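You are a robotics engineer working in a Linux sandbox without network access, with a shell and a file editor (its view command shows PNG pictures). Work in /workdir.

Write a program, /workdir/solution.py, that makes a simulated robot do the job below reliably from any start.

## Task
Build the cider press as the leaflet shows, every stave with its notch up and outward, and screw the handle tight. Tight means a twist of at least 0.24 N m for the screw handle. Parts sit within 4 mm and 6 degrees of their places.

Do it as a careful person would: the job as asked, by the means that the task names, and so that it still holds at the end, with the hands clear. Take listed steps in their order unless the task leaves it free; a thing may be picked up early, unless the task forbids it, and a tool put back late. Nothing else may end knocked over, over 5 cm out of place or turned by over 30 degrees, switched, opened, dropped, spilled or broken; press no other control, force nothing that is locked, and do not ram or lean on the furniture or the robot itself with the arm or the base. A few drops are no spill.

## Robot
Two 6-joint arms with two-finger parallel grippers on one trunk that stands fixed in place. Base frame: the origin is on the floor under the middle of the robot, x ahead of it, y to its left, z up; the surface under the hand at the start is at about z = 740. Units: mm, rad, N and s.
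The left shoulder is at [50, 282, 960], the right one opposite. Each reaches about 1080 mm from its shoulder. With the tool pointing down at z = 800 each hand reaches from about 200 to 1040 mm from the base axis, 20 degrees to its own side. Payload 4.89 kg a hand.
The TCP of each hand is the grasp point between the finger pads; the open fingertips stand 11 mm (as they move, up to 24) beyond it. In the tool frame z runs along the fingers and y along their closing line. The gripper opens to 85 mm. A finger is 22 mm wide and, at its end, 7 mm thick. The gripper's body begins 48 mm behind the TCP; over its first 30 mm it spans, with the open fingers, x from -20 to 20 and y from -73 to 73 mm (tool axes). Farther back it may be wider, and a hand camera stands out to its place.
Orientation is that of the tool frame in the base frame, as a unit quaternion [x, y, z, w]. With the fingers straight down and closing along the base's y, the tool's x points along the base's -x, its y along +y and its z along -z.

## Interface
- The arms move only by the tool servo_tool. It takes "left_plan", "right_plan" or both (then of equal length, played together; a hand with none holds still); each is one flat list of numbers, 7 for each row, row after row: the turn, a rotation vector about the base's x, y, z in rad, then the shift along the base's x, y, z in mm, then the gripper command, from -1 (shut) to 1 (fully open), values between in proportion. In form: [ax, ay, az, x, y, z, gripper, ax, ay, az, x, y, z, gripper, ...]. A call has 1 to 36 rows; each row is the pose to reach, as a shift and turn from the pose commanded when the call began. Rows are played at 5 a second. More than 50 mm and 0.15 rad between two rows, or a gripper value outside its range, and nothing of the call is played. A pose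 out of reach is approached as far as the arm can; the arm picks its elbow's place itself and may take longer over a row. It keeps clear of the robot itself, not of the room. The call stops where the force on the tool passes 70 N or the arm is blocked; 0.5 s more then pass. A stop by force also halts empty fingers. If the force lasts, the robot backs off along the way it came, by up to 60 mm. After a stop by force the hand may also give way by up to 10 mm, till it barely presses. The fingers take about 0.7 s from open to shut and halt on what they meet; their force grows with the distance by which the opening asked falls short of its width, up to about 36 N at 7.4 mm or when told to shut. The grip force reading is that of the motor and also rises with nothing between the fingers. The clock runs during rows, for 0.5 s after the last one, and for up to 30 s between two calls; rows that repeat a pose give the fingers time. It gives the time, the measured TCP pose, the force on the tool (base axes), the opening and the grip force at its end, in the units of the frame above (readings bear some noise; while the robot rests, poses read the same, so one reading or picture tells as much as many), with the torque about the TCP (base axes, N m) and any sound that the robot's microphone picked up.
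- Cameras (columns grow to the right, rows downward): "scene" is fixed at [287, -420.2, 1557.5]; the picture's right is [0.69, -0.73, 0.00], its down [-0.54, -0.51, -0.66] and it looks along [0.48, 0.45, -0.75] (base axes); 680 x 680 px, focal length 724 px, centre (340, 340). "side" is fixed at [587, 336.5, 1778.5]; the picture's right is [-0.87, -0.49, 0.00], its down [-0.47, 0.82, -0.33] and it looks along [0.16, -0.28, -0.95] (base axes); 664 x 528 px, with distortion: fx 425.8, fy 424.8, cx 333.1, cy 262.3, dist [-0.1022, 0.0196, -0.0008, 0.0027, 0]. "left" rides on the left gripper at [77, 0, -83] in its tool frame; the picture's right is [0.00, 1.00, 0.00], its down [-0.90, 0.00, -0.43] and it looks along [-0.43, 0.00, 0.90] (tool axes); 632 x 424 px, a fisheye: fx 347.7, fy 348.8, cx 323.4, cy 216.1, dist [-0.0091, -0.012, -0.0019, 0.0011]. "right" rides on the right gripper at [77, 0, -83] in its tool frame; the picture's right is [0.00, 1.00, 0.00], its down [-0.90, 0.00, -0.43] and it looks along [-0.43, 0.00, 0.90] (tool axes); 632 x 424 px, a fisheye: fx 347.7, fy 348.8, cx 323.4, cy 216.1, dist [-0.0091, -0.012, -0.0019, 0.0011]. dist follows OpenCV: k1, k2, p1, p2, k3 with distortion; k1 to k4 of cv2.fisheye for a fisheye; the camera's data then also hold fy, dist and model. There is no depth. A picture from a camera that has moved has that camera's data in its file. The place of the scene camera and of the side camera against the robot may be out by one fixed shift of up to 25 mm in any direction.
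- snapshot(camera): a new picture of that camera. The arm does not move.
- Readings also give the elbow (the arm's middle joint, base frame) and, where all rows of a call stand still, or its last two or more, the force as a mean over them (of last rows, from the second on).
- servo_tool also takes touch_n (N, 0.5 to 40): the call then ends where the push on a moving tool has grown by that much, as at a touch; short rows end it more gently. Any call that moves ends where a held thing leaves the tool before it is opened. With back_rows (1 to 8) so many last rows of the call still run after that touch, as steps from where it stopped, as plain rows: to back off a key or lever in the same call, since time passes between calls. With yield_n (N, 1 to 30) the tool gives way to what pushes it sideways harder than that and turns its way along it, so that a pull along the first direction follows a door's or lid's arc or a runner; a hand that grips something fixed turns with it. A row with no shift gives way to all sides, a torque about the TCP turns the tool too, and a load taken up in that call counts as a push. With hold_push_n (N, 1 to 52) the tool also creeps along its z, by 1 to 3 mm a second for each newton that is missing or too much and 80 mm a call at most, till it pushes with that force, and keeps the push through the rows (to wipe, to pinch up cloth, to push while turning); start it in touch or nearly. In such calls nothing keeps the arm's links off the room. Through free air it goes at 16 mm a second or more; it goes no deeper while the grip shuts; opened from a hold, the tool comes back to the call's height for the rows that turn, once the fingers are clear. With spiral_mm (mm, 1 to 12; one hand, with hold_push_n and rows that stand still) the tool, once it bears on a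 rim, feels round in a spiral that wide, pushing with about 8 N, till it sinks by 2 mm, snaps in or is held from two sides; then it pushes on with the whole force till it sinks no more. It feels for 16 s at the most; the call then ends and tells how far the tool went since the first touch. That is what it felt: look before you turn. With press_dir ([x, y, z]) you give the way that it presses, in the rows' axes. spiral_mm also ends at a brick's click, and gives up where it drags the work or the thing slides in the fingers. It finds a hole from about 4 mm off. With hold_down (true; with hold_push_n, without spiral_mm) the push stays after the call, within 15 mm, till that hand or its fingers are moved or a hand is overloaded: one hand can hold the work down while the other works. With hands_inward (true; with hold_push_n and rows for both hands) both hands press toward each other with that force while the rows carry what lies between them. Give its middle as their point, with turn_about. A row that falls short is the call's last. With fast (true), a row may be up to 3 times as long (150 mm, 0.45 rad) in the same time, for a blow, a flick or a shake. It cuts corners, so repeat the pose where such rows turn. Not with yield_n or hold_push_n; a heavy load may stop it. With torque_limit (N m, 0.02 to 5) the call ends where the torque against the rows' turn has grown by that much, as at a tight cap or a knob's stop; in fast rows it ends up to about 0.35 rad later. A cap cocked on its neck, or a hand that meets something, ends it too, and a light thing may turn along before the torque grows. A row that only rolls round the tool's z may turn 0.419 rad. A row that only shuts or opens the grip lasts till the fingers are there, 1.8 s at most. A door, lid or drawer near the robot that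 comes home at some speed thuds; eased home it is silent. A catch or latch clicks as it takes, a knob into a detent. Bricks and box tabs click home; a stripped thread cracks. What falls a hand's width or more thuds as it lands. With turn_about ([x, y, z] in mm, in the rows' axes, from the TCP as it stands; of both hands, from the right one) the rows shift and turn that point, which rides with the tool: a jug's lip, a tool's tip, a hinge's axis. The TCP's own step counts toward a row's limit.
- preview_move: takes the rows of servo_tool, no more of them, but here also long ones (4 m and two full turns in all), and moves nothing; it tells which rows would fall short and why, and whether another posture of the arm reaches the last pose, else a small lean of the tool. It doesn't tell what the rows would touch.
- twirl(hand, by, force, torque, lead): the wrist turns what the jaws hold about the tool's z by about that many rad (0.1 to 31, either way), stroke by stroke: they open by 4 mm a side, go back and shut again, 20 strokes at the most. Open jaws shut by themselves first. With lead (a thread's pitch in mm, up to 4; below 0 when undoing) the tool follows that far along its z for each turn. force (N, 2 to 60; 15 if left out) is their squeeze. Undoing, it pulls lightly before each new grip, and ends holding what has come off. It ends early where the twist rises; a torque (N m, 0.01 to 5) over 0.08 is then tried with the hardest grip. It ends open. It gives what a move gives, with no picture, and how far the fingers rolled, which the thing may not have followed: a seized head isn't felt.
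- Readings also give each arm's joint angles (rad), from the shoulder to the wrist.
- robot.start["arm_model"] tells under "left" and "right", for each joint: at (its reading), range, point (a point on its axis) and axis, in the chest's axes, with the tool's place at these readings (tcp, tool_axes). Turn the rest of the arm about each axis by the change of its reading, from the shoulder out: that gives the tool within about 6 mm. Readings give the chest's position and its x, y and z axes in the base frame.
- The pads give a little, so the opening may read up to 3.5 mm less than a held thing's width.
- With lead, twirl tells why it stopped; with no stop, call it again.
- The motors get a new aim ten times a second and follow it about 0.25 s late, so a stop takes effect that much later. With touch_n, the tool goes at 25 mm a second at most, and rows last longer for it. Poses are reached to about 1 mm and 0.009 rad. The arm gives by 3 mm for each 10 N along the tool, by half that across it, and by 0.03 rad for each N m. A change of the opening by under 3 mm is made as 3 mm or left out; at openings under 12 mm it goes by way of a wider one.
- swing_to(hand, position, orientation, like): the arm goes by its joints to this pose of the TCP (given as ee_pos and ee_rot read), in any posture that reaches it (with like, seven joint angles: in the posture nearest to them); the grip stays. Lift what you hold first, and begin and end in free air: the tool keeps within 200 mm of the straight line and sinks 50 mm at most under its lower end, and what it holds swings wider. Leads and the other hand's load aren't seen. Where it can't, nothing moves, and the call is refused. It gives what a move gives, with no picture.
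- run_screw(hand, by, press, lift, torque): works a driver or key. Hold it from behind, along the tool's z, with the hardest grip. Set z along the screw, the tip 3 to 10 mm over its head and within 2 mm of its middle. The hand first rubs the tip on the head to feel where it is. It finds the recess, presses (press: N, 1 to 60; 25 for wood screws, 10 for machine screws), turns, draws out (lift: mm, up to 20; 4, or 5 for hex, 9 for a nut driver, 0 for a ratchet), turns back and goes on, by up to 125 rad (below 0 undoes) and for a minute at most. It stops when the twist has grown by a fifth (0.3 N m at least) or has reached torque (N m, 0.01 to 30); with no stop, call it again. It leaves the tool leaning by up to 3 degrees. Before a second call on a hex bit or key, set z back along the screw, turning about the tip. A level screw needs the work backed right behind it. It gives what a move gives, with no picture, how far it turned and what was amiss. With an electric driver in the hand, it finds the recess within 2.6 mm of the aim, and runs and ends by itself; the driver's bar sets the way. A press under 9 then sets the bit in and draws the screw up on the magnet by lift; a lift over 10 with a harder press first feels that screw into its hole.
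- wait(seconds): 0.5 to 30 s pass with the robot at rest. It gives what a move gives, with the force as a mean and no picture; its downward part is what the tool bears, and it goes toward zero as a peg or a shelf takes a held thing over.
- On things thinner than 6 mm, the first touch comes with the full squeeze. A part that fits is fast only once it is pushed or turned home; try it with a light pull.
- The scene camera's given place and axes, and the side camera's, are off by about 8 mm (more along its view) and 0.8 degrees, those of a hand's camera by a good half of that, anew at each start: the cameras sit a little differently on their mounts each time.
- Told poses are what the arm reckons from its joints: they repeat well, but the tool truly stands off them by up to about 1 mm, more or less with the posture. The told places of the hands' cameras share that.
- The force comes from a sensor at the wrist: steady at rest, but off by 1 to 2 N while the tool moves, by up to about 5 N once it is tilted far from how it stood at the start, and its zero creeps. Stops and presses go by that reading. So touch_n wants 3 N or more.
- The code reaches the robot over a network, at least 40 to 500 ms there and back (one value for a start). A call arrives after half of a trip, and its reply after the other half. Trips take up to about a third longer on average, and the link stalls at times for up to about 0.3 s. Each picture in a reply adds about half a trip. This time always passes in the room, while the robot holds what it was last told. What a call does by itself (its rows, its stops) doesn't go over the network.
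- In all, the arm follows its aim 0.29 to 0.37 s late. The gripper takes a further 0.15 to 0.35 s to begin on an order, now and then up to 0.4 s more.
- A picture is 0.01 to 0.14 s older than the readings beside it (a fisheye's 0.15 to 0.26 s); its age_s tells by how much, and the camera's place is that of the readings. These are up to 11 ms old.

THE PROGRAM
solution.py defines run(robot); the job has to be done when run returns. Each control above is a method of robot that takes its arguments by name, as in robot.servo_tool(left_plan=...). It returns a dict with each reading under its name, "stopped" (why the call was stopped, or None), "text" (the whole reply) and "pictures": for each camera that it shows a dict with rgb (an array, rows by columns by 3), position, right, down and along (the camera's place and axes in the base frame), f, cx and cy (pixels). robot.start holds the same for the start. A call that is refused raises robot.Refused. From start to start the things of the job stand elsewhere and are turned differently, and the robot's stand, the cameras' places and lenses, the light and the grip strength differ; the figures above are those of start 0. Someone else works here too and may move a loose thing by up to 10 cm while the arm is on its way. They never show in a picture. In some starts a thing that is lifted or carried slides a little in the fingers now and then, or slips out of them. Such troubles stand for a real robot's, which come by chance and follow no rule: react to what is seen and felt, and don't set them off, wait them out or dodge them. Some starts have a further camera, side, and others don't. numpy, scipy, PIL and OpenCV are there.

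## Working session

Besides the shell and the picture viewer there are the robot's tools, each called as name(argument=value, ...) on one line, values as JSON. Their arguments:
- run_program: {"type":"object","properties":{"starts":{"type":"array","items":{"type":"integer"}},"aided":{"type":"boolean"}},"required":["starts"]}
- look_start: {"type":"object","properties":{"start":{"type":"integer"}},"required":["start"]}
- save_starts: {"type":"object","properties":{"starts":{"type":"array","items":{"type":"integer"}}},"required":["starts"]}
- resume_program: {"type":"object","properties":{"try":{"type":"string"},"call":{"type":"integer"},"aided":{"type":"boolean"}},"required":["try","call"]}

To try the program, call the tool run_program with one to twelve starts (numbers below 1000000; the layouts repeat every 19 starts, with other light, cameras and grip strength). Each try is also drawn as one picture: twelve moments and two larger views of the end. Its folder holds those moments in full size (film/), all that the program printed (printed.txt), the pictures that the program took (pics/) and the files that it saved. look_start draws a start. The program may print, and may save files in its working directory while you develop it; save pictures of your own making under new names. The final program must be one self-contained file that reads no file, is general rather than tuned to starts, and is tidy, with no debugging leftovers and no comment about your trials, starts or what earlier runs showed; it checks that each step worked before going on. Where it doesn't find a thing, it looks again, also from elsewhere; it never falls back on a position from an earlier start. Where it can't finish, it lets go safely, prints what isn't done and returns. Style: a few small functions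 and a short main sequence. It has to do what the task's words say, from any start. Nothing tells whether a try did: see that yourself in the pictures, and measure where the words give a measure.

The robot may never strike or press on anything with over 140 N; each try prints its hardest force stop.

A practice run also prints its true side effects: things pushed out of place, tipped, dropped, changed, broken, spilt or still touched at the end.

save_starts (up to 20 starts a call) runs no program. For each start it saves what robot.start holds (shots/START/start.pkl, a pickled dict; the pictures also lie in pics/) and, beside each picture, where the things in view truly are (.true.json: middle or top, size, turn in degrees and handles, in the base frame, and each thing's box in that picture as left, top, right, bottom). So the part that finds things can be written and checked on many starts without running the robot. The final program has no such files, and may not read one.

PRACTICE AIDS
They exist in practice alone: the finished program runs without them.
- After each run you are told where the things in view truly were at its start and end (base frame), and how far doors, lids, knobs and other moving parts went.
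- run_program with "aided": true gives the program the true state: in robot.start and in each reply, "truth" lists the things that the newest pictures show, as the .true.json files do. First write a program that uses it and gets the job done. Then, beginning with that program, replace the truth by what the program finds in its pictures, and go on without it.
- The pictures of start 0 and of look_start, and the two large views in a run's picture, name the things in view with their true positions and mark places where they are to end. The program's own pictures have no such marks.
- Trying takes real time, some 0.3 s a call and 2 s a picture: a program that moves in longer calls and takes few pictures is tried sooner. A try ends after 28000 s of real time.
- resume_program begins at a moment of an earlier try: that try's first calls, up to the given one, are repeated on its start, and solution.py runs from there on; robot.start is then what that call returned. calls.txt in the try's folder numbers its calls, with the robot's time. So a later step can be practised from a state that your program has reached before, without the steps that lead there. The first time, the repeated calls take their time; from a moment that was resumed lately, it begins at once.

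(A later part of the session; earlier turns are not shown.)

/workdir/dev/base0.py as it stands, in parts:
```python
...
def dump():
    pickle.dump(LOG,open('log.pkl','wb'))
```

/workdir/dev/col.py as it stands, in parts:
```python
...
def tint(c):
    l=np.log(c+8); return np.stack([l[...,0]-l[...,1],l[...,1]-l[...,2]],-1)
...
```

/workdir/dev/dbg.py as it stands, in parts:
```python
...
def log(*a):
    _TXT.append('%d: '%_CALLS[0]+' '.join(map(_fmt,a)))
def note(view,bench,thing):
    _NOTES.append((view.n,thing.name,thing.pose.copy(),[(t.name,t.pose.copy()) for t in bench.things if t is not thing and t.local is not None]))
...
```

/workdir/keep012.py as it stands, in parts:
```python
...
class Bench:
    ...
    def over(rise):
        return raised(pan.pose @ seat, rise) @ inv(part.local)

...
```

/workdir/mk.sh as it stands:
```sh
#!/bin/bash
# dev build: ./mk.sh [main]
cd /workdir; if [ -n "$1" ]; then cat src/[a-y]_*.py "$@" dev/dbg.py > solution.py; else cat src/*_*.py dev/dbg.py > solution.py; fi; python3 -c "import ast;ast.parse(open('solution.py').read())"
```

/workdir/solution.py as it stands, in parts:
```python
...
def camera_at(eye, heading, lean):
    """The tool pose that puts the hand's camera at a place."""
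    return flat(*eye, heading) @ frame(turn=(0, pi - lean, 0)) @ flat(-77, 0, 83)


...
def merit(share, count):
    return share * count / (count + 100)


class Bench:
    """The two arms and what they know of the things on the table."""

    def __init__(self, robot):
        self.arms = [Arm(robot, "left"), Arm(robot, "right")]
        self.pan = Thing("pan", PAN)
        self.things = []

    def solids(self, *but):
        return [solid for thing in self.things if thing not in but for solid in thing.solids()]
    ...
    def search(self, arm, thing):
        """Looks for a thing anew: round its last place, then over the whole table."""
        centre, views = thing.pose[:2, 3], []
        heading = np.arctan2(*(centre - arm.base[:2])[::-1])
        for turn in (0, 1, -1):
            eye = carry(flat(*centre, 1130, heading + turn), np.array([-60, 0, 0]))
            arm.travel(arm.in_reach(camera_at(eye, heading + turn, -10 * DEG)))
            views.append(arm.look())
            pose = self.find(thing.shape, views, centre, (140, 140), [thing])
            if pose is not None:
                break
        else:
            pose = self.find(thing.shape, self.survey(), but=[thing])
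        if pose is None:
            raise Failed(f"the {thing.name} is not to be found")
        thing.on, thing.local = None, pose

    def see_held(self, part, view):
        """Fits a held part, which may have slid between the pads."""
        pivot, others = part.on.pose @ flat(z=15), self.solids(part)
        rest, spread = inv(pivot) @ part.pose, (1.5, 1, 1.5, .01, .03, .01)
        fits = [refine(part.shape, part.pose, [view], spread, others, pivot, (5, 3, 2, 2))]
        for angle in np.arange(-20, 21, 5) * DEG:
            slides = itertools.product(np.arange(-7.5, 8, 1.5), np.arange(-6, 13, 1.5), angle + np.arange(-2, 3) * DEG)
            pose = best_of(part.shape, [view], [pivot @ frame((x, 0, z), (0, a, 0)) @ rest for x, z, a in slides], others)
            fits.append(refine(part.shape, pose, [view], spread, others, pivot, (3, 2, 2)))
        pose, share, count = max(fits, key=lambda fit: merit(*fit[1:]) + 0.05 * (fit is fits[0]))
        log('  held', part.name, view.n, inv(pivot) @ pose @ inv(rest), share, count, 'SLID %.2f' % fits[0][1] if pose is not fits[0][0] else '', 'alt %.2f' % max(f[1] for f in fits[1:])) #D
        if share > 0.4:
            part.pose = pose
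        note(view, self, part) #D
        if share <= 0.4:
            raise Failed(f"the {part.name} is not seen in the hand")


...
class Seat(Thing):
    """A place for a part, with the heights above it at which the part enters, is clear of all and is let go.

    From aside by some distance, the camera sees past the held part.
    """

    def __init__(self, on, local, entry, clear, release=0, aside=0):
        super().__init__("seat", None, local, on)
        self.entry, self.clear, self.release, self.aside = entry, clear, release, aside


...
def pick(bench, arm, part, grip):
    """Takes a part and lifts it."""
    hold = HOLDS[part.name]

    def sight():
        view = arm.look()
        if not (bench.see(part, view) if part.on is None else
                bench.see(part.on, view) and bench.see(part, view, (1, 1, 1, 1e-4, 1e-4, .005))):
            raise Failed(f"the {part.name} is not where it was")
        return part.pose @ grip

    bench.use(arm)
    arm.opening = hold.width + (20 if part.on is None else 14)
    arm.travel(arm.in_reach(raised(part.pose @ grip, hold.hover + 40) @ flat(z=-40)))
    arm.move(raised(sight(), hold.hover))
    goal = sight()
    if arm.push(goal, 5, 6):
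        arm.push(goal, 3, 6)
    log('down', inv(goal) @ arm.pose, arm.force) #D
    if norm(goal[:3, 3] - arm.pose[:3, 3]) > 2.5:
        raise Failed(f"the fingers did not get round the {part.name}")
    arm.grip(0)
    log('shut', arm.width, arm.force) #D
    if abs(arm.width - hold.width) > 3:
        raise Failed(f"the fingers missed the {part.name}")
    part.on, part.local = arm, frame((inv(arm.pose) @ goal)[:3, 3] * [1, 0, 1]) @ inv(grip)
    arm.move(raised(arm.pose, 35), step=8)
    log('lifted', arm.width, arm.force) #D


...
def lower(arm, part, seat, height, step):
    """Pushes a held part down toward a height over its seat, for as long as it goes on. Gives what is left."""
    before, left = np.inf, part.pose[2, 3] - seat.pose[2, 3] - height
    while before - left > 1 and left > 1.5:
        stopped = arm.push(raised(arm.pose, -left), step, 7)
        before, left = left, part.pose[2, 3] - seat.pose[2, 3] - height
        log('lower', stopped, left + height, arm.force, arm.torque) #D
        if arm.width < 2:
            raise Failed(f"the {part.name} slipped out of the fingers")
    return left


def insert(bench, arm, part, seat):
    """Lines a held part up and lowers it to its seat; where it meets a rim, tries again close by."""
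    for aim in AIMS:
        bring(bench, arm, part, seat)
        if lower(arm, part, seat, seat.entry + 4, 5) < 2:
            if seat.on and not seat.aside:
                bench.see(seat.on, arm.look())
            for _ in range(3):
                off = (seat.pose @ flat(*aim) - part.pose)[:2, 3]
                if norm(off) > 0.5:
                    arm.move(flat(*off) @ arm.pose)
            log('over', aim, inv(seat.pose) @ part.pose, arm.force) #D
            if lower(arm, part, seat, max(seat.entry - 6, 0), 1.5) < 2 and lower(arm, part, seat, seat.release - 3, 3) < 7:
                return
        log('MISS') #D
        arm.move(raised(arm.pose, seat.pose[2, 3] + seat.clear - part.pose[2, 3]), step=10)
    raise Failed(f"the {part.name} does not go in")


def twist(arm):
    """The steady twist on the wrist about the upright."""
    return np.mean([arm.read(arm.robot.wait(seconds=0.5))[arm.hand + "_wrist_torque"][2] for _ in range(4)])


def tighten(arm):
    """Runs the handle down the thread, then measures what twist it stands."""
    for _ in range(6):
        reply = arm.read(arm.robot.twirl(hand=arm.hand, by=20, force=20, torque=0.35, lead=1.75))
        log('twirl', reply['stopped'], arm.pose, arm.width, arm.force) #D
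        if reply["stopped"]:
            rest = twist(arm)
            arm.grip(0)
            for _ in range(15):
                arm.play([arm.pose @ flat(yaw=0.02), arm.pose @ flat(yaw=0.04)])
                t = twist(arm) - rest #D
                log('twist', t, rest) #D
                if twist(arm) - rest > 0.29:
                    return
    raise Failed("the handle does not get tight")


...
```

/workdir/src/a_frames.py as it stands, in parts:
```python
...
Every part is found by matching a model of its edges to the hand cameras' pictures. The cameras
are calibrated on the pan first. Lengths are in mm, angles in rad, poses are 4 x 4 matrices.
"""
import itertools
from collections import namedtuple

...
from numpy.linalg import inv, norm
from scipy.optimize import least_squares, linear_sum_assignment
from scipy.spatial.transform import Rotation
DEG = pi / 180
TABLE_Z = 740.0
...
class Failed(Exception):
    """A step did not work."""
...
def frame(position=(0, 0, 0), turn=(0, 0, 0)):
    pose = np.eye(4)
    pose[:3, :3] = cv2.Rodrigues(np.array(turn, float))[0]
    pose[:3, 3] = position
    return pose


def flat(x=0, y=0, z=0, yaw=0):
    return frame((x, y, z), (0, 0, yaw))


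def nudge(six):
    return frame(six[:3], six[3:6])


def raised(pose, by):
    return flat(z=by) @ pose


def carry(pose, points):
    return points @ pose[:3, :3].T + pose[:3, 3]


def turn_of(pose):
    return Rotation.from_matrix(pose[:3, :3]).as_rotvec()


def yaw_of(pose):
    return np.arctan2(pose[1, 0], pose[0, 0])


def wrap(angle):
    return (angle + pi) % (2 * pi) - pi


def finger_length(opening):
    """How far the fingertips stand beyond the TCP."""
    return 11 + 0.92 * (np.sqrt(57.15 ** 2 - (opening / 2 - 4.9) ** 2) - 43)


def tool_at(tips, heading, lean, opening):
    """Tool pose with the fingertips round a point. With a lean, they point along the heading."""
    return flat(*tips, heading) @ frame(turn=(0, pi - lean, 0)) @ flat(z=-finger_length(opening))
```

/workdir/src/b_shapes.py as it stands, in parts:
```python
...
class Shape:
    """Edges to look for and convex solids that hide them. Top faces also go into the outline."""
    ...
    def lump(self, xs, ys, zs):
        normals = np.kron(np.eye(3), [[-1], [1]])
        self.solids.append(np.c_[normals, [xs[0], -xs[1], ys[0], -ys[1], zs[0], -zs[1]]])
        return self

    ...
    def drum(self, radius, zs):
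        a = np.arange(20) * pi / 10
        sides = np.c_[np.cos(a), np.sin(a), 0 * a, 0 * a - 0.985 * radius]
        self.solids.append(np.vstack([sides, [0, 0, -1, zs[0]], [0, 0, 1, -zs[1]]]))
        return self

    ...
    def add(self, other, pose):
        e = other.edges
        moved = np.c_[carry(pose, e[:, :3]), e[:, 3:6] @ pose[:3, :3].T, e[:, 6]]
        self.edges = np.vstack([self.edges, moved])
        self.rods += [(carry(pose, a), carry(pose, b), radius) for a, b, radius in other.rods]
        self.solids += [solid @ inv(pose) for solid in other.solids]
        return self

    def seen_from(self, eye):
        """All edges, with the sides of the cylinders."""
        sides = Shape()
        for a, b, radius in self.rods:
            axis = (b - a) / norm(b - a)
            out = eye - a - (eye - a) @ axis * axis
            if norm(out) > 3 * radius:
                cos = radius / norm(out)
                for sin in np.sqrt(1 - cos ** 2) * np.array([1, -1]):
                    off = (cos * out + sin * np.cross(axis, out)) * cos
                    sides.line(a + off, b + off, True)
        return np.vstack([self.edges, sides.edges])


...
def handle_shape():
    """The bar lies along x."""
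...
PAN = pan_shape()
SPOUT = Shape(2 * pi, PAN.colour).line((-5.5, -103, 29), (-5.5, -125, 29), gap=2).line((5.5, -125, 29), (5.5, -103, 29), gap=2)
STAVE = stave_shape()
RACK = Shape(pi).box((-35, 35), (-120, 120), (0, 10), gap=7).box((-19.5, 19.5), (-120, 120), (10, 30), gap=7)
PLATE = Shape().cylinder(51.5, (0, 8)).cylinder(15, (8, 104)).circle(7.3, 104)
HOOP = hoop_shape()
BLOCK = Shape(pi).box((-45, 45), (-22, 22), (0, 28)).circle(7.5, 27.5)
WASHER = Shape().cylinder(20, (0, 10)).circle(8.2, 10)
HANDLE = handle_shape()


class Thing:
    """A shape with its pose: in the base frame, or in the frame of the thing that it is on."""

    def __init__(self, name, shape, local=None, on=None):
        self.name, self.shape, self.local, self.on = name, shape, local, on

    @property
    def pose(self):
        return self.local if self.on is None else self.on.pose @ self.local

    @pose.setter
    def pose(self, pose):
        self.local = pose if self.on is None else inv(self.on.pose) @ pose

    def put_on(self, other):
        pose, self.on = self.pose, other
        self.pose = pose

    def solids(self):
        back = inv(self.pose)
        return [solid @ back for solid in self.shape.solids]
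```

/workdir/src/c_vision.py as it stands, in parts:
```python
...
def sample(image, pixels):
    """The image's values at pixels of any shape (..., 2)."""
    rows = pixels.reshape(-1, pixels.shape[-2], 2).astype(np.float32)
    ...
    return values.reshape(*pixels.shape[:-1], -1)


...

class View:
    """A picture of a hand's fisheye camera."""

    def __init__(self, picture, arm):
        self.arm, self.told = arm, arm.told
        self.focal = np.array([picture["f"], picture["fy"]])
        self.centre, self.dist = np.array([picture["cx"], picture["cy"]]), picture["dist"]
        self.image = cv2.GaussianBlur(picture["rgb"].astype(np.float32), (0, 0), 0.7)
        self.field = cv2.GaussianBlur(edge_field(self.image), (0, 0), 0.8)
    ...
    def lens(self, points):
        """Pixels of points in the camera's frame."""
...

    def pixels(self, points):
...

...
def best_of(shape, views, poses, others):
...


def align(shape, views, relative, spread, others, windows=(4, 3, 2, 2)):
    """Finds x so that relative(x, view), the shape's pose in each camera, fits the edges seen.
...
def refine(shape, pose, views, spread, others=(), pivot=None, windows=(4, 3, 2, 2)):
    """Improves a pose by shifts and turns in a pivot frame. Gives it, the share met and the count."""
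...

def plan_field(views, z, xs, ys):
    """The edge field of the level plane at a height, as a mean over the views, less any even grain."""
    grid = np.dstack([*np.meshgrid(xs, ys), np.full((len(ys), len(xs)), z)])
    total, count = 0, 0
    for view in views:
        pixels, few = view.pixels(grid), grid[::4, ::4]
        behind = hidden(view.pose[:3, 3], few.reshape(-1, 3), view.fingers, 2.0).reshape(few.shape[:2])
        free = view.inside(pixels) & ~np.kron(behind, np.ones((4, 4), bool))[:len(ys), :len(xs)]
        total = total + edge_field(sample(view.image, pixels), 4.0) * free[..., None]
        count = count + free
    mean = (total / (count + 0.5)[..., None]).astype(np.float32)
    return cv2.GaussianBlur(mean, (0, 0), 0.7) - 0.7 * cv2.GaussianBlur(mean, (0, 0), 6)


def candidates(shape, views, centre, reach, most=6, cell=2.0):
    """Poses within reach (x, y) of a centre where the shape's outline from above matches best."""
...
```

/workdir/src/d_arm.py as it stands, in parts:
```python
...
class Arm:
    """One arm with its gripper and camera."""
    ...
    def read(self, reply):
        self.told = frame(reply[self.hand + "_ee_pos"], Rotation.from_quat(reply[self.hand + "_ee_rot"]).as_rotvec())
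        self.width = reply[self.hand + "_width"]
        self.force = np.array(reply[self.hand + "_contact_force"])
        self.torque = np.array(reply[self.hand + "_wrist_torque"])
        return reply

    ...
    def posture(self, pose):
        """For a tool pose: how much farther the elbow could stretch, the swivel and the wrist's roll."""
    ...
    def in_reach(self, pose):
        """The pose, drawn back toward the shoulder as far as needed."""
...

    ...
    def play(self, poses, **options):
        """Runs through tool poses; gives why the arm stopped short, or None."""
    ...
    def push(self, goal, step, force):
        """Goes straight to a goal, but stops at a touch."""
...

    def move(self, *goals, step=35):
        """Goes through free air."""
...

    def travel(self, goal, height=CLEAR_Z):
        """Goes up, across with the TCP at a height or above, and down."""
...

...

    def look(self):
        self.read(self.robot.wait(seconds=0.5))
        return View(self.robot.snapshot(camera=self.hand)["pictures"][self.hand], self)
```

```bash
cd /workdir && cp -r src src_old && python3 - <<'EOF'
import re
p='src/b_shapes.py'; s=open(p).read()
s=s.replace('''        self.name, self.shape, self.local, self.on = name, shape, local, on
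''','''        self.name, self.shape, self.local, self.on = name, shape, local, on
        self.lost = False
''')
s=s.replace('''HANDLE = handle_shape()
''','''HANDLE = handle_shape()
# A stave on each of its four sides, with its middle over the origin and its foot toward +x.
LYING = [frame((56, 0, (6.5, 12)[k % 2]), (0, -pi / 2, 0)) @ flat(yaw=k * pi / 2) for k in range(4)]
''')
open(p,'w').write(s)
p='src/d_arm.py'; s=open(p).read()
s=s.replace('''    def look(self):''','''    def holding(self):
        self.read(self.robot.wait(seconds=0.5))
        return self.opening == 0 and self.width > 3

    def look(self):''')
open(p,'w').write(s)
EOF
cat > src/e_bench.py <<'EOF'
# ---------------------------------------------------------------- finding things

SURVEY = ((450, 200, -25), (580, 300, -15), (720, 230, -8))             # the camera's x and y, the tool's lean
AROUND = ((0, 30, -20), (75, 170, 0), (0, 200, 5), (-75, 170, 0))       # heading, distance, lean
OVER_PAN = ((-100, 0, 0), (0, 90, 25), (0, -20, -20), (100, 0, 0))
WHOLE_TABLE = ((600, 0), (400, 620))
SLOTS = [flat(0, 38 * k - 95, 10) for k in range(6)]
LOOSE = {"hoop": HOOP, "plate": PLATE, "block": BLOCK, "handle": HANDLE, "washer": WASHER}
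STANDING = (2, 2, .7, 1e-4, 1e-4, .02)      # how far a thing on the table may be off its pose


def camera_at(eye, heading, lean):
    """The tool pose that puts the hand's camera at a place."""
    return flat(*eye, heading) @ frame(turn=(0, pi - lean, 0)) @ flat(-77, 0, 83)


def calibrate(arm, views, pose):
    """Finds how the camera sits on the arm from several views of the pan. Gives the pan's pose, or None."""
    singles = [refine(PAN, candidates(PAN, [view], pose[:3, 3], (25, 25), 1, 1.5)[0], [view], (3, 3, 6, .01, .01, .02))[0]
               for view in views]
    yaw = np.angle(sum(np.exp(12j * yaw_of(single)) for single in singles)) / 12
    pose, spread = flat(*pose[:3, 3], yaw), np.array([3, 3, 6, .01, .01, .01, 10, 10, 1.5, 1e-4, 1e-4, .02])
    marks = np.array([(70, 0, 40), (0, 70, 40), (-70, 0, 40), (0, -70, 40)])
    seen = [view.pixels(carry(turned_like(pose, flat(*single[:3, 3], yaw_of(single)), PAN.period), marks))
            for view, single in zip(views, singles)]

    def relative(x, view):
        return inv(view.pose @ nudge(x[:6])) @ pose @ nudge(x[6:])

    def misses(x):
        return np.r_[x, np.ravel([view.lens(carry(relative(x * spread, view), marks)) for view in views]) - np.ravel(seen)]

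    rough = least_squares(misses, np.zeros(12), loss="soft_l1").x * spread
    fine, share, _ = align(PAN, views, lambda x, view: relative(rough + x, view), spread, [], (3, 2, 2, 1.5))
    log('calibrated', arm.hand, share, pose @ nudge((rough + fine)[6:]), arm.mount @ nudge(rough + fine)) #D
    if share < 0.7:
        return None
    arm.mount = arm.mount @ nudge(rough + fine)
    return pose @ nudge((rough + fine)[6:])


class Bench:
    """The two arms and what they know of the things on the table."""

    def __init__(self, robot):
        self.arms = [Arm(robot, "left"), Arm(robot, "right")]
        self.pan = Thing("pan", PAN)
        self.things = []
        self.table = None               # an outline that lies within the table top
        self.shifts = itertools.cycle((0, 40, -40, 70))     # each survey looks from other places

    def solids(self, *but):
        return [solid for thing in self.things if thing not in but and not thing.lost for solid in thing.solids()]

    def walls(self, *but):
        """All that the hands have to keep clear of."""
        dish = Shape().drum(101, (0, 42)).lump((-7, 7), (-126, 0), (0, 32))
        return Shape().add(dish, self.pan.pose).solids + self.solids(*but)

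    def loose(self, name):
        return [thing for thing in self.things if thing.name == name and thing.on is not self.pan]

    def free_spots(self, part):
        """The roomiest places on the table, no farther off than the pan."""
        grid = np.mgrid[200:self.pan.pose[0, 3] + 30:15, -600:600:15, TABLE_Z + 5:TABLE_Z + 6].reshape(3, -1).T
        inside = [cv2.pointPolygonTest(self.table, (x, y), True) for x, y, _ in grid]
        room, spots = np.minimum(distances(grid, self.walls(part)), np.add(inside, 20)), []
        while not spots or room.max() > 72 and len(spots) < 8:
            spots.append(grid[room.argmax(), :2])
            room[norm(grid[:, :2] - spots[-1], axis=1) < 70] = -np.inf
        return spots

    def park(self, arm):
        rest = tool_at((450, 470 * arm.side, 1070), 0, 0, 85)
        if norm(arm.pose[:3, 3] - rest[:3, 3]) > 10:
            arm.travel(rest, 1050)

    def use(self, arm):
        """Gets the other arm out of the way."""
        self.park(self.arms[arm is self.arms[0]])

    def survey(self):
        """Pictures of the whole table."""
        views, shift = [], next(self.shifts)
        for arm in self.arms:
            self.use(arm)
            for x, y, lean in SURVEY:
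                arm.travel(arm.in_reach(camera_at((x + shift, (y + shift) * arm.side, 1230), 0, lean * DEG)), 1050)
                views.append(arm.look())
        return views

    def look_around(self, arm, place, stands, height):
        """Pictures of a place from several sides."""
        self.use(arm)
        outward, views = np.arctan2(*(place - arm.base[:2])[::-1]), []
        for turn, distance, lean in stands:
            heading = outward + turn * DEG
            eye = carry(flat(*place, height, heading), np.array([-distance, 0, 0]))
            arm.travel(arm.in_reach(camera_at(eye, heading, lean * DEG)))
            views.append(arm.look())
        return views

    def find(self, thing, views, place, reach, guesses=()):
        """Finds a thing, with all that is on it, within reach of a place. Tells whether it is there."""
        riders = [rider for rider in self.things if rider.on is thing]
        shape, others = Shape(2 * pi if riders else thing.shape.period), self.solids(thing, *riders)
        for part in (thing, *riders):
            shape.add(part.shape, flat() if part is thing else part.local)
        if thing.name == "stave":
            known = [stave.pose for stave in self.things if stave.name == "stave" and stave is not thing]
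            poses, spread = stave_candidates(views, known, place, reach), (2, 2, 2, .03, .03, .05)
        else:
            poses, spread = candidates(shape, views, (*place, TABLE_Z), reach, 6, 2.5), (4, 4, 1, 1e-4, 1e-4, .05)
        fits = [refine(shape, pose, views, spread, others) for pose in (*poses, *guesses)]
        pose, share, count = max(fits, key=merit, default=(None, 0, 0))
        log('find', thing.name, pose, share, count, [round(merit(f), 2) for f in fits]) #D
        thing.lost = merit((pose, share, count)) < 0.4
        if not thing.lost:
            thing.on, thing.local = None, pose
            for view in views: #D
                note(view, self, thing) #D
        return not thing.lost

    def search(self, thing, *guesses):
        """Looks for a lost thing round its last place, then over the whole table."""
        for _ in range(2):
            place = thing.pose[:2, 3]
            views = self.look_around(self.arms[int(place[1] < 0)], place, AROUND, TABLE_Z + 370)
            if self.find(thing, views, place, (170, 170), guesses):
                return self.orient_pan(views) if thing is self.pan else None
            self.find(thing, self.survey(), *WHOLE_TABLE)
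        if thing.lost:
            raise Failed(f"the {thing.name} is not to be found")

    def orient_pan(self, views):
        """The pan looks the same from socket to socket, but for its spout."""
        turned = [self.pan.pose @ flat(yaw=k * pi / 6) for k in range(12)]
        self.pan.pose = max(turned, key=lambda pose: merit(refine(SPOUT, pose, views, [1e-4] * 6, windows=(2,))))
        log('spout', np.array([merit(refine(SPOUT, pose, views, [1e-4] * 6, windows=(2,))) for pose in turned])) #D

    def find_pan(self):
        """Finds the pan, and calibrates both arms on it. Gives the pictures of the table, or None."""
        views = self.survey()
        pose = candidates(PAN, views, (600, 0, TABLE_Z), (400, 400), 1, 3.0)[0]
        for arm in self.arms[::-1]:
            self.use(arm)
            heading, close = np.arctan2(*(pose[:3, 3] - arm.base)[1::-1]), []
            for turn, back, lean in OVER_PAN:
                tips = carry(flat(*pose[:3, 3], heading), np.array([-back, 0, 235]))
                arm.travel(arm.in_reach(tool_at(tips, heading + turn * DEG, lean * DEG, 85)), 980)
                close.append(arm.look())
            seen = calibrate(arm, close, pose)
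            if seen is None:
                return None
            if arm is self.arms[1]:
                pose = flat(*seen[:2, 3], TABLE_Z, yaw_of(seen))
            arm.offset = frame(pose[:3, 3] - seen[:3, 3]) @ arm.offset
        self.pan.pose = pose
        self.orient_pan(close)
        return views

    def set_up(self):
        """Finds all things."""
        views = self.find_pan() or self.find_pan() or self.find_pan()
        if not views:
            raise Failed("the pan is not to be found")
        racks = [Thing("rack", RACK), Thing("rack", RACK)]
        groups = [[rack] + [Thing("stave", STAVE, slot, rack) for slot in SLOTS] for rack in racks]
        self.things.append(self.pan)
        for group in groups + [[Thing(name, shape)] for name, shape in LOOSE.items()]:
            self.things += group
            if not any(self.find(group[0], self.survey() if again else views, *WHOLE_TABLE) for again in range(4)):
                raise Failed(f"the {group[0].name} is not to be found")
        edges = np.vstack([carry(thing.pose, thing.shape.edges[:, :3]) for thing in self.things])
        self.table = cv2.convexHull(edges[:, :2].astype(np.float32))
        for arm in self.arms:
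            arm.wood = stave_tint([view for view in views if view.arm is arm], [s.pose for s in self.loose("stave")])

    def check(self, thing, view, spread=STANDING):
        """Fits a thing to a picture, unless it is hidden there; fails if it is gone."""
        pivot = frame(thing.pose[:3, 3])
        pose, share, count = refine(thing.shape, thing.pose, [view], spread, self.solids(thing), pivot, (5, 3, 2, 2))
        log('  see', thing.name, view.n, inv(thing.pose) @ pose, share, count) #D
        if count >= 30 and share >= 0.45:
            thing.pose = pose
        note(view, self, thing) #D
        if count >= 30 and share < 0.45:
            thing.lost = True
            raise Failed(f"the {thing.name} is not where it was")

    def check_held(self, part, view):
        """Fits a held part to a picture: it may have slid down, or turned between the pads. Tells whether it is seen."""
        pads, others = part.on.pose @ flat(z=15), self.solids(part)
        slid = best_of(part.shape, [view], [raised(part.pose, -z) for z in np.arange(-2, 14, 0.5)], others)
        fits = [refine(part.shape, slid, [view], (.7, .7, 2, .015, .015, .01), others, frame(pads[:3, 3]))]
        for angle in np.arange(-20, 21, 5) * DEG:
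            steps = itertools.product(np.arange(-9, 10, 1.5), np.arange(-6, 13, 1.5), angle + np.arange(-2, 3) * DEG)
            poses = pads @ [frame((x, 0, z), (0, a, 0)) for x, z, a in steps] @ inv(pads) @ part.pose
            pose = best_of(part.shape, [view], poses, others)
            fits.append(refine(part.shape, pose, [view], (1.5, 1, 1.5, .01, .03, .01), others, pads, (3, 2, 2)))
        pose, share, count = max(fits, key=lambda fit: merit(fit) + 0.08 * (fit is fits[0]))
        log('  held', part.name, view.n, inv(frame(pads[:3, 3])) @ pose @ inv(part.pose) @ frame(pads[:3, 3]), share, count, 'TURNED %.2f' % fits[0][1] if pose is not fits[0][0] else '', 'SLID' if part.pose[2, 3] - pose[2, 3] > 3.5 else '', 'alt %.2f' % max(f[1] for f in fits[1:])) #D
        if share > 0.4:
            part.pose = pose
        note(view, self, part) #D
        return share > 0.4


EOF
cat > src/f_job.py <<'EOF'
# ---------------------------------------------------------------- choosing arms and grips

# tool: its pose on the part; width: between the pads; hover: the height of the last look before gripping;
# final: whether the part can go to its seat so; detour: what speaks against only moving it on the table so
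Grip = namedtuple("Grip", "tool width opening hover final detour", defaults=(True, 100))
Way = namedtuple("Way", "score arm grip start goal")


def grip_at(tips, heading, lean, width, hover, room=20):
    return Grip(tool_at(tips, heading * DEG, lean * DEG, width), width, width + room, hover)


def fallen_stave_grips():
    """Grips across a lying stave: slanted ones for standing it up, and others for only laying it elsewhere."""
    slanted = [(x, 180, -45, 130) for x in (-25, -8)]
    others = [(x, heading, lean, 230) for x in (-28, 0, 28) for heading in (0, 180) for lean in (-25, 0, 25)]
    for (k, lying), (x, heading, lean, detour) in itertools.product(enumerate(LYING), slanted + others):
        grip = grip_at((x, 0, 2 + 11 * np.sin(abs(lean) * DEG)), heading, lean, (24, 13)[k % 2], 30, 14)
        yield grip._replace(tool=inv(lying) @ grip.tool, final=False, detour=detour)


GRIPS = {
    "plate": [grip_at((5.8, 0, 80), 0, 35, 30, 40)],
    "stave": [grip_at((-2.5, side * (0.28 * lean - 2.8), 97.5), side * 90, lean, 8, 30, 14)
              for side in (1, -1) for lean in (20, 30)] + list(fallen_stave_grips()),
    "hoop": [grip_at((80.5, 0, 9), heading, 0, 33, 35) for heading in (90, -90)],
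    "block": [grip_at((0, 0, 10), 0, lean, 44, 40) for lean in (0, 25)],
    "washer": [grip_at((0, 0, 2), 0, 0, 40, 25), grip_at((4, 0, 5.8), 0, 20, 40, 25)],
    "handle": [grip_at((0, 0, 22), heading, 0, 32, 28) for heading in (0, 90)],
}


@functools.lru_cache
def hand_points(opening):
    """Points on the fingers, the gripper's body, its camera and the wrist."""
    gap, tip = opening / 2, finger_length(opening)
    profile = [(11, gap, tip), (11, gap + 7, tip), (11, gap + 13, tip - 8), (11, gap + 13, tip - 22),
               (11, gap + 13, tip - 35), (20, gap + 17, tip - 44), (20, gap + 34, tip - 44),
               (20, min(75, gap + 47), -45), (20, min(75, gap + 60), -60), (20, 0, -48)]
    points = [(i * x, j * y, z) for x, y, z in profile for i in (1, 0, -1) for j in (1, -1)]
    points += [(x, y, z) for x, z in ((40, -62), (60, -62), (80, -71), (100, -80)) for y in (-25, 0, 25)]
    points += [(55 * np.cos(a), 55 * np.sin(a), z) for a in np.arange(12) * pi / 6 for z in range(-280, -90, 30)]
    return np.array(points)


def ease(arm, tool, rise, opening, walls):
    """How well a tool pose suits an arm, there and somewhat higher: 60 at best, far below zero if not at all."""
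    points = carry(tool, hand_points(round(opening)))
    if tool[2, 2] > -0.55 or points[:, 2].min() < TABLE_Z - 3:
        return -1000
    slack, gap = arm.slack(tool, raised(tool, rise)), distances(points, walls).min() if walls else 15
    lean = 60 * (1 + tool[2, 2]) + 500 * max(0, -tool[0, 2] - 0.5)
    return min(60, slack, 10 * slack) - 3 * abs(arm.posture(tool)[2]) - lean + min(0, 3 * gap - 45, 60 * gap - 45)


def easiest(arm, part, pose, grip, rise, walls=None):
    """Of the poses in which a part looks the same, the one that suits a grip best, after its score."""
    poses = [pose @ flat(yaw=yaw) for yaw in np.arange(0, 6.2, part.shape.period or pi / 12)]
    return max(((ease(arm, p @ grip.tool, rise, grip.opening, walls), p) for p in poses), key=lambda pair: pair[0])


def best_ways(bench, part, pose, seats):
    """For each seat, the best way to get a part on from a pose. A way without a goal ends on the table."""
    walls, options = bench.walls(part), [[] for _ in seats]
    for arm, grip in itertools.product(bench.arms, GRIPS[part.name]):
        take, start = easiest(arm, part, pose, grip, 60, walls)
        liking = np.clip(0.1 * arm.side * pose[1, 3], -20, 5) + 8 * (grip.final and grip.tool[1, 3] > 1)
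        for seat, ways in zip(seats, options):
            ways.append(Way(take + liking - grip.detour, arm, grip, start, None))
            if grip.final:
                put, goal = easiest(arm, part, seat.pose, grip, seat.clear)
                ways.append(Way(min(take, put) + liking, arm, grip, start, goal))
    return [max(ways, key=lambda way: way.score) for ways in options]


def plan(bench, parts, seats):
    """Chooses the part and the way for the first seat, so that the later seats can be served too."""
    parts = [part for part in parts if part.on is None] or parts
    table = [best_ways(bench, part, part.pose, seats[:len(parts)]) for part in parts]
    rows, columns = linear_sum_assignment([[np.exp(min(-way.score / 30, 20)) for way in ways] for ways in table])
    i = rows[columns == 0][0]
    log('==', parts[i].name, 12 - len(seats), table[i][0].arm.hand, table[i][0].score, 'direct' if table[i][0].goal is not None else 'DETOUR', table[i][0].start, table[i][0].grip.tool) #D
    if table[i][0].score < -700:
        raise Failed(f"the {parts[i].name} lies where it can't be gripped")
    return parts[i], table[i][0]


def best_spot(bench, arm, part, seat):
    """Where and how to put a held part on the table, so that it is best taken on toward its seat."""
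    walls, options = bench.walls(part), []
    rests = [flat()] + (LYING if part.name == "stave" else [])
    for (x, y), yaw, rest in itertools.product(bench.free_spots(part), np.arange(12) * pi / 6, rests):
        pose = flat(x, y, TABLE_Z, yaw) @ rest
        here = ease(arm, pose @ inv(part.local), 60, arm.width + 10, walls)
        options.append((min(here, 10 * here) - 100 * (rest is not rests[0]), pose))
    options = sorted(options, key=lambda option: -option[0])[:60]
    score, pose = max(((here + best_ways(bench, part, pose, [seat])[0].score, pose) for here, pose in options), key=lambda option: option[0])
    log('spot', score, pose, pose @ inv(part.local)) #D
    return pose


# ---------------------------------------------------------------- handling the parts

AIMS = [(0, 0), (0, 0), (0, 1.2), (0, -1.2), (1.2, 0), (-1.2, 0), (0, 2.4), (0, -2.4)]


class Seat(Thing):
    """A place for a part, with the heights above it at which the part enters, is clear of all and is let go.

    From aside by some distance, the camera sees past the held part.
    """

    def __init__(self, on, local, entry, clear, release=0, aside=0):
        super().__init__("seat", None, local, on)
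        self.entry, self.clear, self.release, self.aside = entry, clear, release, aside

    def has(self, part):
        """Whether a part sits here."""
        off = inv(self.pose) @ turned_like(self.pose, part.pose, part.shape.period)
        log('sits', part.name, off) if norm(off[:3, 3]) < 30 else None #D
        return norm(carry(off, part.shape.middle) - part.shape.middle) < 3.3 and norm(turn_of(off)) < 5 * DEG


def pick(bench, arm, part, grip):
    """Takes a part and lifts it."""
    def sight():
        view = arm.look()
        if part.on:
            bench.check(part.on, view)
        bench.check(part, view, (1, 1, 1, 1e-4, 1e-4, .005) if part.on else STANDING)
        return part.pose @ grip.tool

    bench.use(arm)
    arm.opening = grip.opening
    arm.travel(arm.in_reach(raised(part.pose @ grip.tool, grip.hover + 40) @ flat(z=-40)))
    arm.move(raised(sight(), grip.hover))
    goal = sight()
    if arm.push(goal, 5, 6):
        arm.push(goal, 3, 6)
    log('down', inv(goal) @ arm.pose, arm.force) #D
    if norm(goal[:3, 3] - arm.pose[:3, 3]) < 2.5:
        arm.grip(0)
    log('shut', arm.width, arm.force) #D
    if abs(arm.width - grip.width) > 3:
        arm.grip(grip.opening)
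        part.lost = True
        raise Failed(f"the fingers missed the {part.name}")
    part.on, part.local = arm, frame((inv(arm.pose) @ goal)[:3, 3] * [1, 0, 1]) @ inv(grip.tool)
    inject(arm, part, grip) #D
    arm.move(raised(arm.pose, 35), step=8)
    log('lifted', arm.width, arm.force) #D


def bring(bench, arm, part, seat):
    """Carries a held part near its seat. Gives a picture of both."""
    tool = raised(seat.pose, seat.clear) @ inv(part.local)
    back = np.array([*tool[:2, 0] / norm(tool[:2, 0]), 0])
    hanging = tool[2, 3] - seat.pose[2, 3] - seat.clear
    arm.travel(arm.in_reach(frame(seat.aside * back) @ tool), TABLE_Z + 215 + hanging)
    return arm.look()


def lower(arm, part, seat, height, step):
    """Pushes a held part down toward a height over its seat, for as long as it goes on. Gives what is left."""
    before, left = np.inf, part.pose[2, 3] - seat.pose[2, 3] - height
    while before - left > 1 and left > 1.5:
        stopped = arm.push(raised(arm.pose, -left), step, 7)
        before, left = left, part.pose[2, 3] - seat.pose[2, 3] - height
        log('lower', stopped, left + height, arm.force, arm.torque) #D
        if arm.width < 3:
            raise Failed(f"the {part.name} slipped out of the fingers")
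    return left


def insert(bench, arm, part, seat):
    """Lines a held part up and lowers it to its seat; where it meets a rim, tries again close by."""
    for aim in AIMS:
        view = bring(bench, arm, part, seat)
        if arm.width < 3 or not bench.check_held(part, view):
            raise Failed(f"the {part.name} is not seen in the hand")
        bench.check(seat.on, view)
        arm.move(raised(seat.pose, seat.clear) @ inv(part.local), step=20)
        if lower(arm, part, seat, seat.entry + 4, 5) < 2:
            if not seat.aside:
                bench.check(seat.on, arm.look())
            for _ in range(3):
                off = (seat.pose @ flat(*aim) - part.pose)[:2, 3]
                if norm(off) > 0.5:
                    arm.move(flat(*off) @ arm.pose)
            log('over', aim, inv(seat.pose) @ part.pose, arm.force) #D
            if lower(arm, part, seat, max(seat.entry - 6, 0), 1.5) < 2 and lower(arm, part, seat, seat.release - 3, 3) < 13:
                return
        log('MISS') #D
        arm.move(raised(arm.pose, seat.pose[2, 3] + seat.clear - part.pose[2, 3]), step=10)
    raise Failed(f"the {part.name} does not go in")


def release(bench, arm, part, seat):
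    """Lets go of a part, backs off and looks how it sits."""
    part.on, part.local = None, seat.pose
    arm.grip(arm.width + 10)
    arm.move(arm.pose @ flat(z=-45), step=10)
    view = arm.look()
    if seat.on:
        bench.check(seat.on, view)
    bench.check(part, view, (1, 1, 1, .02, .02, .02) if seat.on else STANDING)


def set_down(bench, arm, part, seat):
    """Puts a held part on the table."""
    spot = Seat(None, best_spot(bench, arm, part, seat), 0, 50)
    bench.check_held(part, bring(bench, arm, part, spot))
    arm.move(raised(spot.pose, spot.clear) @ inv(part.local), step=20)
    lower(arm, part, spot, 15, 5)
    stopped = arm.push(raised(arm.pose, -25), 1.5, 4)
    log('set down', stopped, inv(spot.pose) @ part.pose, arm.force) #D
    release(bench, arm, part, spot)


def free_hands(bench, seat):
    """Puts down what the hands still hold, and counts as lost what has slipped out."""
    for part in bench.things:
        if part.on in bench.arms and part.on.holding():
            set_down(bench, part.on, part, seat)
        elif part.on in bench.arms:
            part.put_on(None)
            part.lost = True


def install(bench, name, seats):
    """Puts a part on the first of the seats. After a mishap it finds what is lost and starts over."""
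    seat = seats[0]
    for _ in range(12):
        try:
            free_hands(bench, seat)
            for thing in bench.things:
                if thing.lost:
                    bench.search(thing, *[seat.pose] * (thing.name == name))
            for part in bench.loose(name):
                if seat.has(part):
                    return part.put_on(bench.pan)
            part, way = plan(bench, bench.loose(name), seats)
            part.pose = way.start
            pick(bench, way.arm, part, way.grip)
            if way.goal is not None:
                seat.pose = way.goal
                insert(bench, way.arm, part, seat)
                release(bench, way.arm, part, seat)
        except Failed as trouble:
            print(trouble)
            log('TROUBLE', trouble) #D
    raise Failed(f"the {name} does not get into place")


# ---------------------------------------------------------------- tightening

THREAD_TOP, THREAD_END = 193, 182       # the handle's heights on the pan
TIGHT = 0.38                            # N m, well over the 0.24 asked for


def twist(arm):
    """The steady twist on the wrist about the upright."""
    return np.mean([arm.read(arm.robot.wait(seconds=0.5))[arm.hand + "_wrist_torque"][2] for _ in range(3)])


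def sight_handle(bench, arm, handle):
    """Finds how far the handle has turned and sunk on the spindle."""
    arm.move(raised(arm.pose, bench.pan.pose[2, 3] + handle.local[2, 3] + 85 - arm.pose[2, 3]), step=10)
    view = arm.look()
    poses = [flat(z=z, yaw=yaw) for z in np.arange(THREAD_END - 2, THREAD_TOP + 2) for yaw in np.arange(0, pi, 0.02)]
    handle.pose = best_of(HANDLE, [view], bench.pan.pose @ poses, bench.solids(handle))
    log('handle', handle.local) #D
    bench.check(handle, view, (.5, .5, 1, .01, .01, .03))


def reach_round(arm, handle, height, heading):
    """Brings the open fingers down beside the handle's hub."""
    tool = easiest(arm, handle, handle.pose, grip_at((0, 0, height), heading, 0, 32, 0), 0)[1] @ tool_at((0, 0, height), heading * DEG, 0, 32)
    arm.opening = 48
    arm.move(arm.in_reach(raised(tool, 42 - height)))
    arm.push(tool, 3, 6)
    log('round', inv(tool) @ arm.pose, arm.force) #D
    return norm(tool[:3, 3] - arm.pose[:3, 3]) < 3


def turn_tight(arm):
    """Turns by small steps, with the fingers against the handle's bar, till the wrist feels enough twist."""
    rest = twist(arm)
    arm.grip(0)
    for _ in range(30):
        arm.play([arm.pose @ flat(yaw=0.015), arm.pose @ flat(yaw=0.03)])
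        felt = twist(arm) - rest
        log('twist', felt) #D
        if felt > TIGHT:
            break
    arm.grip(48)
    return felt > TIGHT


def tighten(bench):
    """Spins the handle down the thread by its hub, then turns it tight by its bar."""
    handle = next(thing for thing in bench.things if thing.name == "handle")
    arm = min(bench.arms, key=lambda arm: norm(arm.pose[:2, 3] - handle.pose[:2, 3]))
    for _ in range(8):
        if reach_round(arm, handle, 22, 0):
            stopped = any(arm.read(arm.robot.twirl(hand=arm.hand, by=20, force=20, torque=0.3, lead=1.75))["stopped"] for _ in range(3))
            log('twirl', stopped, arm.pose) #D
        sight_handle(bench, arm, handle)
        if handle.local[2, 3] < THREAD_END + 3 and reach_round(arm, handle, 8, -30) and turn_tight(arm):
            return sight_handle(bench, arm, handle)
        sight_handle(bench, arm, handle)
    raise Failed("the handle does not get tight")


# ---------------------------------------------------------------- the job

def run(robot):
    bench = Bench(robot)
    pan = bench.pan
    sockets = [Seat(pan, flat(yaw=k * pi / 6) @ flat(60.5, 0, 24), 16, 125) for k in range(12)]
    steps = [("plate", [Seat(pan, flat(z=40), 160, 175, aside=120)]),
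             *[("stave", sockets[k:]) for k in range(12)],
             ("hoop", [Seat(pan, flat(z=116), 20, 100, release=11)]),
             ("block", [Seat(pan, flat(z=144), 56, 70, aside=60)]),
             ("washer", [Seat(pan, flat(z=172), 28, 45, aside=40)]),
             ("handle", [Seat(pan, flat(z=THREAD_TOP), 7, 24, aside=40)])]
    try:
        bench.set_up()
        while steps:
            install(bench, *steps[0])
            steps.pop(0)
        tighten(bench)
        print("The press is built and its handle is tight.")
    except (Failed, robot.Refused) as trouble:
        print(f"Not done, as {trouble}:", *[name + "," for name, _ in steps], "tightening.")
    with contextlib.suppress(Failed):
        free_hands(bench, steps[0][1][0] if steps else None)
    for arm in bench.arms:
        with contextlib.suppress(Failed):
            bench.park(arm)
EOF
python3 - <<'EOF'
p='/workdir/src/a_frames.py'; s=open(p).read()
s=s.replace('import itertools\n','import contextlib\nimport functools\nimport itertools\n').replace('from scipy.optimize','from scipy import ndimage\nfrom scipy.optimize')
s=s.replace('''def wrap(angle):
    return (angle + pi) % (2 * pi) - pi
''','''def turned_like(model, pose, period):
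    """A pose turned about its z as near to another as a period allows; without a period, all the way."""
    yaw = yaw_of(inv(pose) @ model)
    return pose @ flat(yaw=round(yaw / period) * period if period else yaw)
''')
open(p,'w').write(s)
p='/workdir/src/b_shapes.py'; s=open(p).read()
s=s.replace('''    def seen_from(self, eye):''','''    @property
    def middle(self):
        return (self.edges[:, :3].min(axis=0) + self.edges[:, :3].max(axis=0)) / 2

    def seen_from(self, eye):''')
open(p,'w').write(s)
p='/workdir/src/c_vision.py'; s=open(p).read()
s=s.replace('''class View:''','''def distances(points, solids):
    """About how far each point is from the nearest solid; below zero inside one."""
    planes, starts = np.vstack(solids), np.cumsum([0] + [len(s) for s in solids[:-1]])
    return np.maximum.reduceat(points @ planes[:, :3].T + planes[:, 3], starts, axis=1).min(axis=1)


class View:''')
s=s.replace('''def plan_field(''','''def merit(fit):
    _, share, count = fit
    return share * count / (count + 100)


def plan_field(''')
s+='''def tint(colours):
    """Colours without their brightness."""
    return -np.diff(np.log(colours + 8), axis=-1)


def stave_tint(views, staves):
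    """The tint that a camera gives the staves, from views of some whose poses are known."""
    points = np.vstack([carry(pose, np.mgrid[-2:-1, -5:6:10, 35:105:8].reshape(3, -1).T) for pose in staves])
    return np.median(np.vstack([tint(sample(view.image, view.pixels(points)))[view.inside(view.pixels(points))]
                                for view in views]), axis=0)


def stave_candidates(views, known, place, reach):
    return []


'''
open(p,'w').write(s)
p='/workdir/dev/dbg.py'; s=open(p).read()
s=s.replace("_RAW=[]\n","""_RAW=[]
def inject(arm,part,grip):
    h=globals().get('INJECT',lambda p,g:None)(part,grip)
    if h:
        log('INJECTED DROP',h); arm.move(raised(arm.pose,h),step=8); arm.opening=grip.width+5; arm.play([raised(arm.pose,z) for z in (1,2,3,4,5)]); arm.play([raised(arm.pose,z) for z in (10,20,30)]); arm.grip(0)
        raise Failed('injected drop')
""")
open(p,'w').write(s)
EOF
cat > dev/e9.py <<'EOF'
def run(robot):
    bench = Bench(robot); bench.set_up(); pan = bench.pan
    rng = np.random.default_rng(int(abs(pan.pose[0, 3]) * 10))
    global INJECT
    INJECT = lambda p, g: rng.uniform(22, 90)
    seat = Seat(pan, flat(60.5, 0, 24), 16, 125)
    st = bench.loose('stave')
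    import pickle; cases = []
    for k in (rng.integers(0, 2), 6 + rng.integers(0, 2), 3 + rng.integers(0, 3), 9 + rng.integers(0, 3)):
        part = st[k]
        way = max((best_ways(bench, part, part.pose, [Seat(pan, flat(yaw=j * pi / 6) @ flat(60.5, 0, 24), 16, 125)])[0] for j in range(0, 12, 3)), key=lambda w: w.score)
        try: pick(bench, way.arm, part, way.grip)
        except Failed as t: log('TROUBLE', t)
        part.put_on(None); part.lost = True
        place = part.pose[:2, 3]
        views = bench.look_around(bench.arms[int(place[1] < 0)], place, AROUND, TABLE_Z + 370)
        cases.append(dict(views=[v.n for v in views], place=place, k=k, things=[(t.name, t.pose, t.lost) for t in bench.things], wood={a.hand: a.wood for a in bench.arms}))
    bench.survey()
    pickle.dump(cases, open('cases.pkl', 'wb'))
    for a in bench.arms: bench.park(a)
EOF
./mk.sh dev/e9.py && python3 -c "
import time;t=time.time();import solution;print(time.time()-t, len(solution.GRIPS['stave']))"
```

```text
0.6143076419830322 84
```

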